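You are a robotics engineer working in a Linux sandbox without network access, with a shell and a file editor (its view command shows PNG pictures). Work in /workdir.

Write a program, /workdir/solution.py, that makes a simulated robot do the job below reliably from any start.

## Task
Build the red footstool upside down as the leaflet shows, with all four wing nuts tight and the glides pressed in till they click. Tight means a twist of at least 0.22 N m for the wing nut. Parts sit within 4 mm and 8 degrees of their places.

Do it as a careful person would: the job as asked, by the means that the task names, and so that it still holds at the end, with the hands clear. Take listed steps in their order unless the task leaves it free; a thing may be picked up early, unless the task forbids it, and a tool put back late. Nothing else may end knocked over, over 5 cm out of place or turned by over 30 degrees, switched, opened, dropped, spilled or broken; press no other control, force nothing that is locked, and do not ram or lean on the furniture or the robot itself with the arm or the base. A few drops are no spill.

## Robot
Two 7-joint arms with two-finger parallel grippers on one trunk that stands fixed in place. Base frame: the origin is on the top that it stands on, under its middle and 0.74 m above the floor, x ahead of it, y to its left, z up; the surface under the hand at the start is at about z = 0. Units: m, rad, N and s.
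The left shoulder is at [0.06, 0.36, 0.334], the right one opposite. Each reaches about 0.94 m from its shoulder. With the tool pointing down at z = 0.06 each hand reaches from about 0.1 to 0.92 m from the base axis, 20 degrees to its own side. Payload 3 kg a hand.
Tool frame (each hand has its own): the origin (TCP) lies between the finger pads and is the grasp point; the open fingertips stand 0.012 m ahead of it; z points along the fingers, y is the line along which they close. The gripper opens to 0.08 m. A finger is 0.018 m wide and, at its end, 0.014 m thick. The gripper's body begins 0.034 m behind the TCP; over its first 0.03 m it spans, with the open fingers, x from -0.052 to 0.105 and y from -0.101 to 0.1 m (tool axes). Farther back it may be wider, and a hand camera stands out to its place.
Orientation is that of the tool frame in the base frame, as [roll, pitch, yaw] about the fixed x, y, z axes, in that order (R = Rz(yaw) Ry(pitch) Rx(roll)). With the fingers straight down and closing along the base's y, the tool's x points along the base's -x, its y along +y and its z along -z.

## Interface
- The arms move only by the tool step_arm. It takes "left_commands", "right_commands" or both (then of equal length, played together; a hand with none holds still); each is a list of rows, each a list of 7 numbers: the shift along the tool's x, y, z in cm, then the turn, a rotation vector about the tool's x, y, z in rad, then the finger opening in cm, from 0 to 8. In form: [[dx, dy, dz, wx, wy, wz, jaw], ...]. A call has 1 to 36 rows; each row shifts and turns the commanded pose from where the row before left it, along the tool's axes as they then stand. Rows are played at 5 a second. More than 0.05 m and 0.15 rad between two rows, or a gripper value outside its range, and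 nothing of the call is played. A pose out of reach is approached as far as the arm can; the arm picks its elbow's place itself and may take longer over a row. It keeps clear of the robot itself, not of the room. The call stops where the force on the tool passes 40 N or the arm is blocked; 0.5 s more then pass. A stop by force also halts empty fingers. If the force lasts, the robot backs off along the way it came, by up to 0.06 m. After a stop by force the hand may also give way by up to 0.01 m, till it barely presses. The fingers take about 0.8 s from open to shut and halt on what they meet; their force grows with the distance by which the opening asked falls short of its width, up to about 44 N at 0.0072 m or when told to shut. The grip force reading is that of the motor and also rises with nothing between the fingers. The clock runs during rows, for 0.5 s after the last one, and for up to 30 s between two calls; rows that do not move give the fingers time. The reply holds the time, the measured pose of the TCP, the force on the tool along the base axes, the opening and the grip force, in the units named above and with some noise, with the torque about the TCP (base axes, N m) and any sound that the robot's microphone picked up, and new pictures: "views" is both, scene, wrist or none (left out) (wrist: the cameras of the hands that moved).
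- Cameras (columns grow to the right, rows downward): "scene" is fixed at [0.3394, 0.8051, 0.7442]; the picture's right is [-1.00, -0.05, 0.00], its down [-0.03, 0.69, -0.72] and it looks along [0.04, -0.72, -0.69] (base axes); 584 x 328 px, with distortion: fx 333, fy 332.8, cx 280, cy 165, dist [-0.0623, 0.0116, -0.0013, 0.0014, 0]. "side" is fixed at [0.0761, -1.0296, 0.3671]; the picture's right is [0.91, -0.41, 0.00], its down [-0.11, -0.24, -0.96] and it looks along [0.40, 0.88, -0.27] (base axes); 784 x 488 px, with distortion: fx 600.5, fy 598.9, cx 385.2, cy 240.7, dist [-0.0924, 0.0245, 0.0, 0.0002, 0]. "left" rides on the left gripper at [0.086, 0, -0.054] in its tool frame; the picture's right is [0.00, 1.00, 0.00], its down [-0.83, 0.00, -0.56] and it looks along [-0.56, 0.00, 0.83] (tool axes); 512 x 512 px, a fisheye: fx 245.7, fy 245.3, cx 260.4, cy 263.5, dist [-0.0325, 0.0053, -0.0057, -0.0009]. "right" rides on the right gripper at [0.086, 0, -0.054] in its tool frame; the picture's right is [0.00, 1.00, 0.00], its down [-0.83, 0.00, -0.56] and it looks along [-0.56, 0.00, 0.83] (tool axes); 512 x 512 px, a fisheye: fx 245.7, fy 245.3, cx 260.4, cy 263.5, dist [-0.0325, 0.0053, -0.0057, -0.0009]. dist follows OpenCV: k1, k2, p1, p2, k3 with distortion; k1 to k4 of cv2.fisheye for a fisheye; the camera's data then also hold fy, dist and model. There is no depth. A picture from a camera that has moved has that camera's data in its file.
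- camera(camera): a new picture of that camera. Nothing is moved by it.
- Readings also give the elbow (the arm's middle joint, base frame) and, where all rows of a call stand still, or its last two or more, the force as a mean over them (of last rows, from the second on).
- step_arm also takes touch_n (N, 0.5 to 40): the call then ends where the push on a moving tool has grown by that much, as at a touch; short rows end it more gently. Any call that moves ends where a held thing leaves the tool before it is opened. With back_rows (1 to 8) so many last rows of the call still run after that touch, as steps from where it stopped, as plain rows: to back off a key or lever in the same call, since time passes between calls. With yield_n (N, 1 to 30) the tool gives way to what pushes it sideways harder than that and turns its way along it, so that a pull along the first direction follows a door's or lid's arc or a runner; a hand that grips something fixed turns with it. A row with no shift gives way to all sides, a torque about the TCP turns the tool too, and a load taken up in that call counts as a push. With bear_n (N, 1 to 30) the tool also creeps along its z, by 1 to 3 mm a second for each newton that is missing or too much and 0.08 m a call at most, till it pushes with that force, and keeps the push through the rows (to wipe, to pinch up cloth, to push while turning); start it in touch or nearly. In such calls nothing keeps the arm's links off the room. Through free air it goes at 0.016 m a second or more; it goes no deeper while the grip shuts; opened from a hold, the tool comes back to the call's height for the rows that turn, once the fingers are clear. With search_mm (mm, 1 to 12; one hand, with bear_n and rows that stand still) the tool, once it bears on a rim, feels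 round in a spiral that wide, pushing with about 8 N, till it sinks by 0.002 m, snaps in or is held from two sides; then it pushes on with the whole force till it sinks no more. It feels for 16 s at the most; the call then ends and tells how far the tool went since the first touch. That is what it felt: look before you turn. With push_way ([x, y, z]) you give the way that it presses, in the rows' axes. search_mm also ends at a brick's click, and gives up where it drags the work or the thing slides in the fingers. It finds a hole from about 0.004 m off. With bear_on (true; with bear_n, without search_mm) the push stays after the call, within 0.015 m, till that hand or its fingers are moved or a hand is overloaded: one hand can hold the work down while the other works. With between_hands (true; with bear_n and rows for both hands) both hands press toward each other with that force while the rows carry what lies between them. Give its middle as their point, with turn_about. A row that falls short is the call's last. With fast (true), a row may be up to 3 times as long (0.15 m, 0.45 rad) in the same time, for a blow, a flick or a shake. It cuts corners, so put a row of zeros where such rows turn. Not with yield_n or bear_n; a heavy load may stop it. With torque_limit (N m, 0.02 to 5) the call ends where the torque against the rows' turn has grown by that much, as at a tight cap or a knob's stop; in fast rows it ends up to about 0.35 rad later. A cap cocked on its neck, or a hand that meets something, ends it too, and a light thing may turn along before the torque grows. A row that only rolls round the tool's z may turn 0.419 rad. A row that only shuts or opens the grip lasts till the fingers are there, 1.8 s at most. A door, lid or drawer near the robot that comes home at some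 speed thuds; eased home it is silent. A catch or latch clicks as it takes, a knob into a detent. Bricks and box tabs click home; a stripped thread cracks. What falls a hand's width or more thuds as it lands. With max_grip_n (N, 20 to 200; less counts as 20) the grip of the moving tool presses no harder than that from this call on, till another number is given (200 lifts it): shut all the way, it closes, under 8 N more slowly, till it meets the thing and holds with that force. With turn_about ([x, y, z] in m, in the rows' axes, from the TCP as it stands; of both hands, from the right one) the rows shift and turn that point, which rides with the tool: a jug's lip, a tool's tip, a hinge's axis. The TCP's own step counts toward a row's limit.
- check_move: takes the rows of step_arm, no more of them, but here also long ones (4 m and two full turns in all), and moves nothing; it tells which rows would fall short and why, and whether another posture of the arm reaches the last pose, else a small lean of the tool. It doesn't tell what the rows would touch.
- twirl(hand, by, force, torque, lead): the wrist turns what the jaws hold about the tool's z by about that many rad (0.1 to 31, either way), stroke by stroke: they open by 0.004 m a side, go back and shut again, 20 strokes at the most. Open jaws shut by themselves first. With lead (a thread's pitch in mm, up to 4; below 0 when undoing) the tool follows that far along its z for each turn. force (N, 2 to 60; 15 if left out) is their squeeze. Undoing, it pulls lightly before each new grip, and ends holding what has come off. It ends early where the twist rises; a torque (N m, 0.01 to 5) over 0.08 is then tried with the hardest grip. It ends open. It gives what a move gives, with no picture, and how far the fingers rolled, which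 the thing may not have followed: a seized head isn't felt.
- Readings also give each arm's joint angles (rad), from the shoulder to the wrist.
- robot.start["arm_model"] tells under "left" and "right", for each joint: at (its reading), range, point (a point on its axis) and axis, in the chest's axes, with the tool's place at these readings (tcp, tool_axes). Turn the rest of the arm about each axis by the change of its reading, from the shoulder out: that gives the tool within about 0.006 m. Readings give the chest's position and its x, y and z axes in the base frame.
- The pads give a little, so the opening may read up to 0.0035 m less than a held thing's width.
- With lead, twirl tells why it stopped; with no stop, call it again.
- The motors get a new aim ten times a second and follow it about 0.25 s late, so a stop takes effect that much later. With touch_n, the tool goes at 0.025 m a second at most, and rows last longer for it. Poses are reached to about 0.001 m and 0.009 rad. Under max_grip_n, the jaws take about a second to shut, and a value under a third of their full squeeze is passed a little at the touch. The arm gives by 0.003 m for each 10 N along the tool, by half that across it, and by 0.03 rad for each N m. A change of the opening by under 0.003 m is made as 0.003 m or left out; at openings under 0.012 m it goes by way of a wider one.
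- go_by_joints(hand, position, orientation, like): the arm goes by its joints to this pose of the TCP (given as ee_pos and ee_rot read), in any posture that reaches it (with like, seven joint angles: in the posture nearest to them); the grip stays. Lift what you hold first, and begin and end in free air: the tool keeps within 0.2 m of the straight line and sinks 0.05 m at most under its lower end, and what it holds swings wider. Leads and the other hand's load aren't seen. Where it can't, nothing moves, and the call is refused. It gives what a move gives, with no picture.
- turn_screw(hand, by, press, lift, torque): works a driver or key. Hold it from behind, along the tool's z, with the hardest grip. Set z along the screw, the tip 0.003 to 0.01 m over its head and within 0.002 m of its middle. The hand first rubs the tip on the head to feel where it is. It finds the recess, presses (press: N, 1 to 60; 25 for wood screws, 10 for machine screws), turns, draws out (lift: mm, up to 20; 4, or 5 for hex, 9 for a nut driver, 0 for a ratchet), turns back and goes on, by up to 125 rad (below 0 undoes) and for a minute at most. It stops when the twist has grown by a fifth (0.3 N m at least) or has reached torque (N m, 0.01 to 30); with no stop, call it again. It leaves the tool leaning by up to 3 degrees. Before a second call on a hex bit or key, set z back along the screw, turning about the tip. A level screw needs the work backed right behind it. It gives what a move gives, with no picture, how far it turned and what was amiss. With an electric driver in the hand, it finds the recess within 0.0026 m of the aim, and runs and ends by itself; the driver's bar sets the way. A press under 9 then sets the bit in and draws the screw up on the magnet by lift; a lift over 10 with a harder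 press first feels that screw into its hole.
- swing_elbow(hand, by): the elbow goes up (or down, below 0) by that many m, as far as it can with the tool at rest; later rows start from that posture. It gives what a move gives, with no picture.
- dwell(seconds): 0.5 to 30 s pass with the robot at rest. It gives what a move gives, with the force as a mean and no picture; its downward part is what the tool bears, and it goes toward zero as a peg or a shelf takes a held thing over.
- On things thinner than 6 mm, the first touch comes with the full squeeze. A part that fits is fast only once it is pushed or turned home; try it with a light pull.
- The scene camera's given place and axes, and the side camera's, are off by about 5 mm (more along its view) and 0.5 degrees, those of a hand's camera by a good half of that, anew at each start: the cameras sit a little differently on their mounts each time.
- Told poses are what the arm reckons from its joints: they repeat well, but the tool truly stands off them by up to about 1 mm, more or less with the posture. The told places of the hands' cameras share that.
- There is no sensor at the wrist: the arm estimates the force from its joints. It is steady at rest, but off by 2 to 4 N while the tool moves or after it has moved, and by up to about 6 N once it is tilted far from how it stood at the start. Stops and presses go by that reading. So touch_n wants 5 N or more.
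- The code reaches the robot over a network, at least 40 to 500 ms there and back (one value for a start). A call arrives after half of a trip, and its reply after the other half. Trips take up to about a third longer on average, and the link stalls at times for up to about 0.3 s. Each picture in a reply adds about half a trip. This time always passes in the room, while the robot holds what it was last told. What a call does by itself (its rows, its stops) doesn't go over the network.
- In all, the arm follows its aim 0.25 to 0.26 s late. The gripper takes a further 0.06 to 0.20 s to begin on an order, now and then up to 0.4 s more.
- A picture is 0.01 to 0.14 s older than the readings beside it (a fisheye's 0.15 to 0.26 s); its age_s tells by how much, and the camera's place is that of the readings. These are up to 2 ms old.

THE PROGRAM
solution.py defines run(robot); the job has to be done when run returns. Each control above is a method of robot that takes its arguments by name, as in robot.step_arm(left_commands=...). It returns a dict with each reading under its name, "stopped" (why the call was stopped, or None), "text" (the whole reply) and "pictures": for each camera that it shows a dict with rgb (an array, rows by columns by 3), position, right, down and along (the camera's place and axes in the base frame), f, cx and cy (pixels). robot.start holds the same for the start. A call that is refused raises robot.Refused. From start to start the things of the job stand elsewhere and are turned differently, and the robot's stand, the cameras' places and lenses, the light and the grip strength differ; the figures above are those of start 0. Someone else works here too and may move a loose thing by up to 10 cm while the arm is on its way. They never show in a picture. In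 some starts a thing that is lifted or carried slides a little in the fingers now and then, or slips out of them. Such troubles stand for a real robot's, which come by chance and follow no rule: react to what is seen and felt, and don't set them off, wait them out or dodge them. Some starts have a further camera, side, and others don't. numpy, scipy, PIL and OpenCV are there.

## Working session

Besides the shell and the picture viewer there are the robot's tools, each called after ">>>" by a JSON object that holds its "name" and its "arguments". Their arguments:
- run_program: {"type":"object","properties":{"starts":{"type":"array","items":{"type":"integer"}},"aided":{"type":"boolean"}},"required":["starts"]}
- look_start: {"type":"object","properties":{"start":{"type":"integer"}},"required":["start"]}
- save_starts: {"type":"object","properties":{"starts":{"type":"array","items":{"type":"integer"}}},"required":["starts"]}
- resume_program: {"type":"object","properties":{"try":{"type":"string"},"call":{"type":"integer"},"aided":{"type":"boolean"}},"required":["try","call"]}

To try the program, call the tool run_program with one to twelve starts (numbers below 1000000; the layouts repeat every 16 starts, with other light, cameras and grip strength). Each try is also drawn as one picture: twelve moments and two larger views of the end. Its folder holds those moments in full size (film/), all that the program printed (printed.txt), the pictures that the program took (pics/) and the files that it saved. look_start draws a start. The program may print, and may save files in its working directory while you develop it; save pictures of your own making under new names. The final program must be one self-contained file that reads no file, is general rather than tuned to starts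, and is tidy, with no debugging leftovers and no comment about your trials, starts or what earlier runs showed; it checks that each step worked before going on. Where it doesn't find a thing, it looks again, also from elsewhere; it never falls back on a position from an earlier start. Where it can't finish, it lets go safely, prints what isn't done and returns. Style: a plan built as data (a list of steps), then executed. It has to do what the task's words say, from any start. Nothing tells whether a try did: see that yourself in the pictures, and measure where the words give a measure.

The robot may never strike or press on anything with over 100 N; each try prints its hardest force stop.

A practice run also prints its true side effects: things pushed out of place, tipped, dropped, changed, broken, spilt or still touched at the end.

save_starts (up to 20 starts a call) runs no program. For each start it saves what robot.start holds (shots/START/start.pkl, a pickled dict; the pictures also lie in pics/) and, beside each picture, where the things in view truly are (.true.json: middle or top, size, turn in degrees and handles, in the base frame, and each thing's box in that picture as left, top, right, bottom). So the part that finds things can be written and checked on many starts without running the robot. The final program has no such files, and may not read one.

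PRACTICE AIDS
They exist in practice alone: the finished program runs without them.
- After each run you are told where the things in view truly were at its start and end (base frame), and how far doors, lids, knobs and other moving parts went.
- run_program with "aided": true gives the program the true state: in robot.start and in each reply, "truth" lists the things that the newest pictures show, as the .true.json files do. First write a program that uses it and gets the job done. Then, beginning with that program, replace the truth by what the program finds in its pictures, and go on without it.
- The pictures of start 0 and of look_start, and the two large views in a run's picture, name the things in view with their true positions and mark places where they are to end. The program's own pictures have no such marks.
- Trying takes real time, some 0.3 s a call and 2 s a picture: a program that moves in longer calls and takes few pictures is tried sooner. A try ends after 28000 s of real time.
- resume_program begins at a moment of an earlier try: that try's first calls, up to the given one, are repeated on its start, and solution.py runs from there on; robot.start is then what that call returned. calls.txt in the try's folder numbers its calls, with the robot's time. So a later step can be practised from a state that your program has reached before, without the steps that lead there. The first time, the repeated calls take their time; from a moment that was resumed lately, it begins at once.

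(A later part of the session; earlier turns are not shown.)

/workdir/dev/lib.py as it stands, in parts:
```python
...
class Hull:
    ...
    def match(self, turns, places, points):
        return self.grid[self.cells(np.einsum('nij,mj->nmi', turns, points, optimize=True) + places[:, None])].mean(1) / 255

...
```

View /workdir/runs/032_start30/film.png

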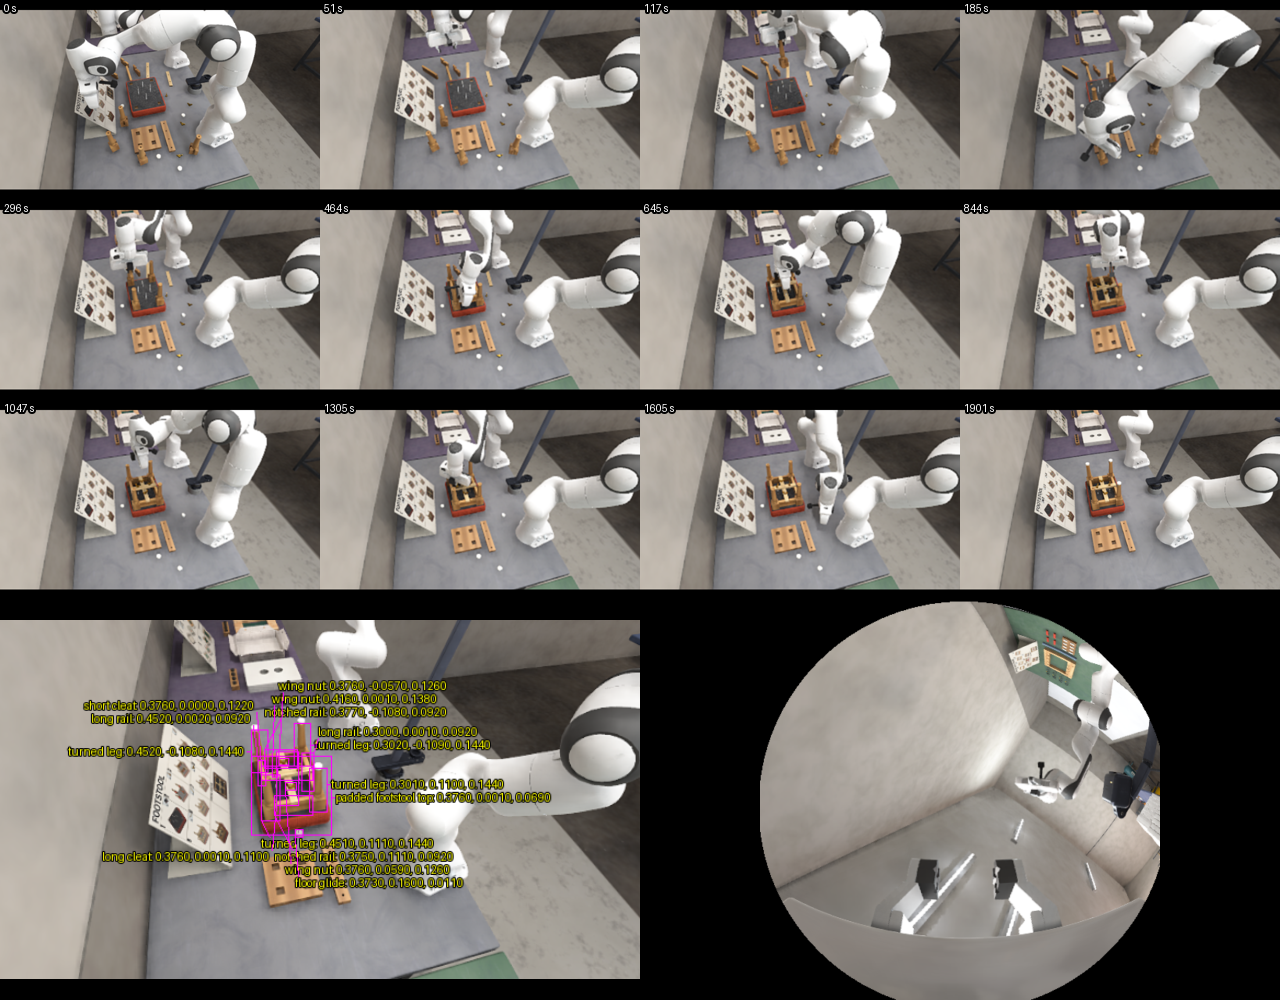

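```bash
cd /workdir && cat > dev/tw.sh <<'EOF'
#!/bin/bash
# tw.sh RUN : twist series per stroke
python3 - $1 <<'PY'
import sys,re,glob
row=[]
for l in open(glob.glob(f'/workdir/runs/{sys.argv[1]}*/log.txt')[0]):
    m=re.match(r'  twist (\d) \[\s*(\S+)\s+(\S+)\s*\] w(\S+)',l)
    if m:
        a,b=float(m[2]),float(m[3])
        if m[1]=='2': a0,b0=a,b; row=[]; continue
        row.append(('=' if m[1]=='3' else '')+f'{(a-a0)*100:.0f}/{(b-b0)*100:.0f}'+(f'(w{m[4]})' if len(row)==0 or m[1]=='3' and float(m[4])<40 else ''))
    if l.startswith('-- prepare'): p=' '.join(l.split()[2:7])
    m=re.match(r'  nut wing nut score (\S+) at \[(.*?)\] yaw (\S+)',l)
    if m: nut=f'z{float(m[2].split()[2]):.1f} s{m[1]}'
    m=re.match(r'#(\d+)',l); call=m[1] if m else locals().get('call')
    if l.startswith('-- stroke'): print(f'  #{call}',p,'|',' '.join(row),'| adv',l.split()[-1],nut)
    if l.startswith('== saved s7'): print(l.split()[2])
PY
EOF
chmod +x dev/tw.sh; for s in 30 16 18 23; do echo start $s; dev/tw.sh 032_start$s; done
```

```text
start 30
  #446 l0.0 y168 p0 n2 h24 | 11/56(w2.9) 30/72 47/85 =30/56(w2.9) =-14/22 | adv 54 z116.3 s0.61
s7_1
  #504 r1.6 y13 p-0 n2 h24 | 30/24(w2.9) 39/60 57/66 =39/42(w2.9) =4/26 | adv 21 z116.1 s0.71
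  #524 r1.9 y25 p0 n1 h24 | 36/40(w2.9) =21/29(w2.9) =0/-7 | adv 5 z116.0 s0.73
  #544 r1.7 y30 p0 n1 h24 | 59/60(w3.2) =45/45(w2.9) =-5/7 | adv 6 z116.0 s0.67
s7_2
  #603 r0.0 y92 p0 n4 h24 | 10/10(w2.9) 25/39 27/45 35/41 46/41 46/47 =34/25(w2.9) =6/27 | adv 49 z128.2 s0.67
  #624 r1.0 y126 p0 n2 h24 | 47/57(w2.9) 55/70 =40/47(w2.9) =2/10 | adv 18 z127.9 s0.61
s7_3
  #680 r0.0 y-66 p-0 n3 h24 | 15/7(w2.9) 48/49 59/45 =43/31(w2.9) =4/-5 | adv 43 z128.3 s0.58
s7_4
start 16
  #486 r2.2 y-87 p-0 n1 h24 | 9/-6(w3.0) =-3/-4(w3.0) =-3/-6 | adv 15 z116.0 s0.53
  #506 r3.3 y-81 p-0 n1 h24 | -8/7(w3.0) =3/7(w3.0) =-6/7 | adv 3 z116.3 s0.51
  #545 r0.6 y-28 p0 n2 h24 | 65/86(w4.2) 73/89 =68/87(w3.6) =-4/-1 | adv 53 z116.5 s0.59
s7_1
  #597 r3.0 y95 p0 n1 h24 | -2/0(w2.7) =-1/0(w2.7) =-2/0 | adv 7 z116.2 s0.66
  #625 r5.6 y156 p-0 n4 h24 | 15/0(w30.0) 27/16 32/12 33/22 34/34 25/34 46/30 45/42 42/65 =27/35(w29.7) =-13/48 | adv 31 z116.7 s0.60
  #646 r0.0 y157 p0 n2 h24 | 87/86(w10.8) 78/92 =76/92(w9.9) =-2/86 | adv 15 z116.6 s0.56
s7_2
  #702 r0.0 y-137 p-0 n4 h24 | 11/10(w2.7) 46/36 44/48 49/48 =32/32(w2.7) =4/41 | adv 31 z128.8 s0.56
  #723 r0.0 y92 p-0 n2 h24 | 79/83(w8.4) 91/96 =92/96(w7.5) =12/6 | adv 26 z128.8 s0.66
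s7_3
  #792 r0.2 y37 p10 n4 h19 | 6/15(w13.5) 13/29 12/43 8/44 3/33 4/47 9/39 40/46 25/64 =11/47(w13.5) =-24/12 | adv 48 z128.5 s0.60
s7_4
start 18
  #494 l3.0 y-84 p0 n1 h24 | 5/7(w2.7) =4/7(w2.7) =-3/-7 | adv 8 z116.4 s0.52
  #525 r0.6 y-34 p10 n3 h19 | 14/16(w13.5) 29/23 13/46 25/58 17/45 34/57 37/63 =19/51(w13.7) =-14/56 | adv 47 z116.9 s0.68
  #549 l0.0 y171 p-0 n3 h24 | 72/77(w7.4) 75/76 =76/65(w6.3) =0/6 | adv 22 z116.8 s0.49
s7_1
  #605 r3.3 y24 p0 n1 h24 | -4/-7(w3.0) =-3/-7(w3.0) =-3/-7 | adv 5 z117.2 s0.65
  #625 r3.3 y29 p0 n1 h24 | 12/7(w3.0) =13/7(w3.0) =9/7 | adv 8 z116.9 s0.64
  #668 r1.1 y94 p-0 n1 h24 | 11/6(w31.2) =12/6(w31.0) =1/7 | adv -28 z116.5 s0.61
  #691 r0.6 y-96 p-0 n2 h24 | 32/53(w6.3) 29/52 36/55 43/78 =37/69(w6.1) =-6/71 | adv 28 z116.7 s0.63
  #711 r0.0 y-87 p-0 n1 h24 | 72/104(w9.9) =71/104(w8.9) =-2/17 | adv 15 z116.7 s0.61
s7_2
  #779 l0.0 y93 p0 n4 h24 | 0/0(w2.9) 14/39 19/29 21/35 29/34 22/40 22/46 32/52 41/45 45/61 =30/46(w2.9) =-5/11 | adv 60 z128.6 s0.43
s7_3
  #874 l2.7 y175 p30 n2 h21 | 8/12(w13.7) 11/21 12/14 27/23 =20/17(w13.7) =12/17 | adv 19 z128.9 s0.33
  #903 r0.3 y35 p20 n4 h20 | 42/46(w18.1) 33/53 37/52 32/64 =31/57(w17.5) =-6/68 | adv 20 z132.5 s0.47
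  #941 r0.2 y-127 p0 n1 h24 | 87/80(w11.8) =87/76(w10.6) =12/3 | adv 17 z129.1 s0.54
s7_4
start 23
  #464 r0.6 y-34 p10 n4 h19 | -5/8(w13.7) 10/32 -19/29 3/23 13/36 18/22 5/48 29/51 20/40 14/53 =0/36(w13.7) =-21/41 | adv 60 z116.0 s0.55
  #485 r0.1 y170 p-0 n4 h24 | 62/74(w3.9) 77/66 =70/63(w3.5) =-6/63 | adv 15 z116.1 s0.52
s7_1
  #538 r1.4 y13 p0 n2 h24 | -6/-6(w2.7) -7/16 2/12 5/22 =7/28(w2.7) =-1/-2 | adv 30 z116.2 s0.66
  #562 r5.9 y-95 p-0 n2 h24 | -14/-6(w3.1) -2/-10 -12/-1 19/-1 =18/-1(w3.1) =-6/-1 | adv 71 z116.0 s0.52
  #584 r1.7 y147 p10 n1 h19 | 4/0(w13.7) =2/0(w13.7) =1/0 | adv 25 z116.2 s0.56
  #605 r0.0 y157 p0 n3 h24 | 51/37(w2.7) 46/66 =34/49(w2.7) =-6/-17 | adv 39 z116.1 s0.54
s7_2
  #676 r2.6 y6 p30 n1 h21 | -7/0(w33.1) =-7/0(w33.1) =-10/0 | adv 141 z128.1 s0.53
  #699 r1.4 y-54 p-0 n2 h24 | -12/-7(w2.7) 5/13 9/5 2/18 =1/18(w2.7) =-7/-12 | adv 30 z127.8 s0.50
  #720 r1.3 y0 p10 n1 h19 | 1/12(w13.7) =-8/11(w13.7) =-5/-10 | adv 14 z127.7 s0.47
  #742 r2.6 y5 p30 n1 h21 | 12/27(w13.3) =8/19(w13.3) =-3/22 | adv 7 z128.0 s0.30
  #762 r3.2 y6 p30 n1 h21 | 35/29(w13.7) =32/24(w13.7) =8/-10 | adv 0 z127.7 s0.32
  #782 r1.6 y7 p30 n1 h21 | -4/17(w13.7) =-4/17(w13.7) =-17/-10 | adv 0 z127.6 s0.33
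  #810 l4.7 y-134 p0 n4 h18 | 15/20(w31.2) 23/46 27/42 45/45 48/41 =27/27(w31.2) =6/25 | adv 19 z127.9 s0.54
  #831 l0.0 y-136 p0 n4 h18 | 55/46(w13.7) 60/69 =40/51(w13.7) =7/-1 | adv 19 z128.2 s0.46
s7_3
  #888 l2.9 y174 p30 n2 h21 | -7/0(w13.7) -5/29 11/38 17/18 =11/14(w13.7) =5/14 | adv 12 z129.0 s0.43
  #917 r0.6 y36 p10 n4 h19 | 31/6(w17.9) 45/17 62/14 59/29 59/34 =71/45(w16.4) =0/54 | adv 34 z128.5 s0.55
  #937 r0.0 y-138 p-0 n1 h24 | 67/73(w9.4) =66/73(w8.6) =-2/-14 | adv 5 z128.2 s0.41
s7_4
```

```bash
cd /workdir && grep -h "heard" runs/032_start*/log.txt | sed 's/.*heard/heard/' | sort | uniq -c; for s in 18 23; do grep -B3 "not to be seen on its stud" runs/032_start$s/log.txt | grep -E "^#|nut wing" | cut -c1-120;  grep -A1 "not to be seen on its stud" runs/032_start$s/log.txt | grep "nut wing" | cut -c1-120; done; grep -B2 -E "nut wing nut score 0.(2[5-9]|3[0-5])" runs/032_start23/log.txt | grep -E "^#|nut wing" | cut -c1-110
```

```text
      1 heard: thud
#639 t1362.4 r step_ar right=3 p [277.3 -58.8 168.6] F [0.8 0.5 0.3] M [-0.05  0.21 -0.13] w0.0 g28.0  
#640 t1363.5 r step_ar right=2 views=wrist p [277.3 -58.7 168.6] F [0.7 0.3 0.1] M [-0.04  0.21 -0.13] w0.0 g28.1  
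#800 t1721.3 l step_ar left_=1 touch=10 p [226.6 -25.  180.6] F [ 2.3 -1.7 -1.5] M [0.14 0.04 0.14] w0.0 g28.9  
#801 t1722.5 l step_ar left_=2 views=wrist p [226.5 -24.9 180.6] F [ 2.4 -1.7 -1.5] M [0.15 0.07 0.14] w0.0 g29.2  
#813 t1748.9 l step_ar left_=19 touch=10 p [224.2 -33.8 181.8] F [ 0.7 -2.3 -1. ] M [ 0.22 -0.08  0.11] w0.0 g28.7  
#814 t1750.1 l step_ar left_=2 views=wrist p [224.2 -33.7 181.7] F [ 0.6 -2.3 -1. ] M [ 0.22 -0.1   0.11] w0.0 g28.6  
#826 t1778.3 l step_ar left_=19 touch=10 p [250.4 -59.4 182.2] F [ 1.9 -1.3 -1.7] M [ 0.09 -0.04  0.03] w0.0 g28.6  
#827 t1779.5 l step_ar left_=2 views=wrist p [250.4 -59.5 182.4] F [ 1.9 -1.4 -1.7] M [ 0.09 -0.03  0.05] w0.0 g29.0  
  nut wing nut score 0.22 at [297.21 -74.17 113.97] yaw -147.4 tilt 0.1 moved [ 0.82  0.23 -2.84] [  0.03   0.04 -29.4 ]
  nut wing nut score 0.17 at [247.06 -36.49 133.23] yaw -156.2 tilt 0.0 moved [-0.04  0.21 -0.07] [ 0.02 -0.01 24.29]
  nut wing nut score 0.24 at [246.87 -36.44 132.82] yaw -151.8 tilt 0.0 moved [ 0.03 -0.05 -0.54] [0.02 0.02 4.55]
  nut wing nut score 0.22 at [246.88 -36.97 131.62] yaw -160.9 tilt 0.1 moved [-0.65 -0.04 -2.13] [ 0.27 -0.16 -9.28]
#506 t1053.3 r step_ar right=7 touch=10 p [338.7 152.9 169.2] F [-1.2 -1.7  0.2] M [ 0.3  -0.23 -0.02] w0.0 g28.7  
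#507 t1054.3 r step_ar right=2 views=wrist p [338.8 152.8 169.3] F [-1.2 -1.8  0.3] M [ 0.32 -0.25 -0.01] w0.0 g28.1  
#626 t1282.1 r step_ar right=7 touch=10 p [373.7  78.2 180.5] F [ 0.9 -0.7  0. ] M [0.06 0.14 0.06] w0.0 g30.9  
#627 t1283.1 r step_ar right=2 views=wrist p [374.   78.3 180.7] F [ 0.5 -1.1  0.5] M [0.12 0.07 0.05] w0.0 g30.9  
#647 t1322.0 r step_ar right=7 touch=10 p [376.7  70.3 180.9] F [ 0.4 -2.4 -0.3] M [0.16 0.08 0.02] w0.0 g31.3  
#648 t1323.0 r step_ar right=2 views=wrist p [376.3  70.7 181.2] F [ 0.7 -1.9  0.2] M [ 0.1   0.14 -0.03] w0.0 g31.2  
  nut wing nut score 0.24 at [355.88 137.83 117.71] yaw 5.4 tilt 0.0 moved [ 0.22  0.18 -1.88] [ 0.01 -0.02 74.24]
  nut wing nut score 0.14 at [396.64  80.65 131.34] yaw 51.6 tilt 0.0 moved [ 0.08  0.06 -0.32] [ 0.02  0.03 75.79]
  nut wing nut score 0.20 at [396.93  80.29 129.36] yaw 32.9 tilt 0.0 moved [-0.01 -0.02 -0.27] [ -0.09  -0.06 -32.74]
#491 t1001.0 r step_ar right=2 views=wrist p [339.  153.8 169.3] F [ 1.3 -1.8  0.8] M [0.19 0.17 0.03] w0.0 g2
  nut wing nut score 0.35 at [355.92 137.89 122.31] yaw 73.9 tilt 0.0 moved [-0.08  0.08  0.3 ] [ -0.     0.02
#639 t1307.3 r step_ar right=2 views=wrist p [375.   71.6 181.7] F [ 1.3 -0.9  2.1] M [0.15 0.01 0.12] w0.0 g3
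  nut wing nut score 0.27 at [396.89  80.31 129.63] yaw 65.6 tilt 0.1 moved [ 0.63 -0.68 -1.55] [ 0.09  0.05 1
#725 t1459.5 r step_ar right=2 views=wrist p [396.2  79.3 179.8] F [-0.8 -0.9  1. ] M [0.15 0.03 0.14] w41.3 g
  nut wing nut score 0.29 at [396.13  79.3  128.02] yaw 29.8 tilt 0.0 moved [0.   0.44 0.22] [-0.   -0.01  2.0
#740 t1478.3 r step_ar right=2 views=wrist p [396.9  78.9 179.4] F [-0.9 -0.3  0. ] M [ 0.07 -0.2   0.08] w42.
  nut wing nut score 0.30 at [396.39  79.1  127.95] yaw 20.5 tilt 0.0 moved [ 0.12 -0.3  -0.07] [ 0.03 -0.01 -
#747 t1494.0 r step_ar right=2 views=wrist p [396.1  79.4 179.8] F [-1.4 -1.6  1.3] M [0.04 0.06 0.21] w42.5 g
  nut wing nut score 0.30 at [396.24  79.19 127.97] yaw 21.4 tilt 0.0 moved [-0.03  0.06  0.04] [-0.01 -0.    
#761 t1511.7 r step_ar right=2 views=wrist p [395.7  79.1 179.3] F [-0.7 -0.5 -0.3] M [ 0.09 -0.04  0.15] w41.
  nut wing nut score 0.32 at [396.6   79.04 127.71] yaw 20.1 tilt 0.0 moved [ 0.28 -0.27 -0.26] [ 0.01 -0.   -
#767 t1526.1 r step_ar right=2 views=wrist p [396.7  78.7 179. ] F [-2.1  0.   1. ] M [ 0.15 -0.11  0.29] w41.
  nut wing nut score 0.33 at [396.46  78.74 127.91] yaw 19.6 tilt 0.0 moved [-0.15  0.03  0.18] [ 0.02 -0.01 -
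#781 t1544.2 r step_ar right=2 views=wrist p [395.7  78.9 179.4] F [-0.1 -0.4 -1.8] M [0.14 0.04 0.07] w41.7 g
  nut wing nut score 0.33 at [396.68  78.8  127.56] yaw 19.6 tilt 0.0 moved [ 0.23 -0.02 -0.35] [-0.01  0.    
```

```bash
cd /workdir && wc -l src/*.py && ls runs | tail -12 && ls dev
```

```text
    84 src/00_head.py
    97 src/10_kin.py
   234 src/20_shapes.py
   115 src/25_parts.py
   165 src/30_room.py
   279 src/40_view.py
   236 src/45_find.py
   126 src/50_arm.py
   184 src/60_plan.py
   192 src/70_shop.py
    30 src/75_seats.py
   260 src/80_job.py
   179 src/85_nuts.py
    50 src/90_plan.py
  2231 total
026_start14
027_start14
028_start14
029_start14
030_start14
031_start14
031_start5
032_start16
032_start18
032_start20
032_start23
032_start30
all_detect.sh
both.sh
ck.py
dims.py
dv.py
fake.py
geo.py
harness.py
lg.sh
lib.py
lib0.py
maps.py
mont.py
nutlog.sh
probes.py
t1.py
t2.py
t3.py
t4.py
t5.py
t6.py
t7.py
t8.py
t_asm.py
t_cover.py
t_crank.py
t_detect.py
t_n5.py
t_notch.py
t_own.py
t_path.py
t_plan.py
t_probe2.py
t_seat.py
t_stand.py
t_stand2.py
t_survey.py
t_why.py
t_yaws.py
tail.py
tw.sh
vv.py
```

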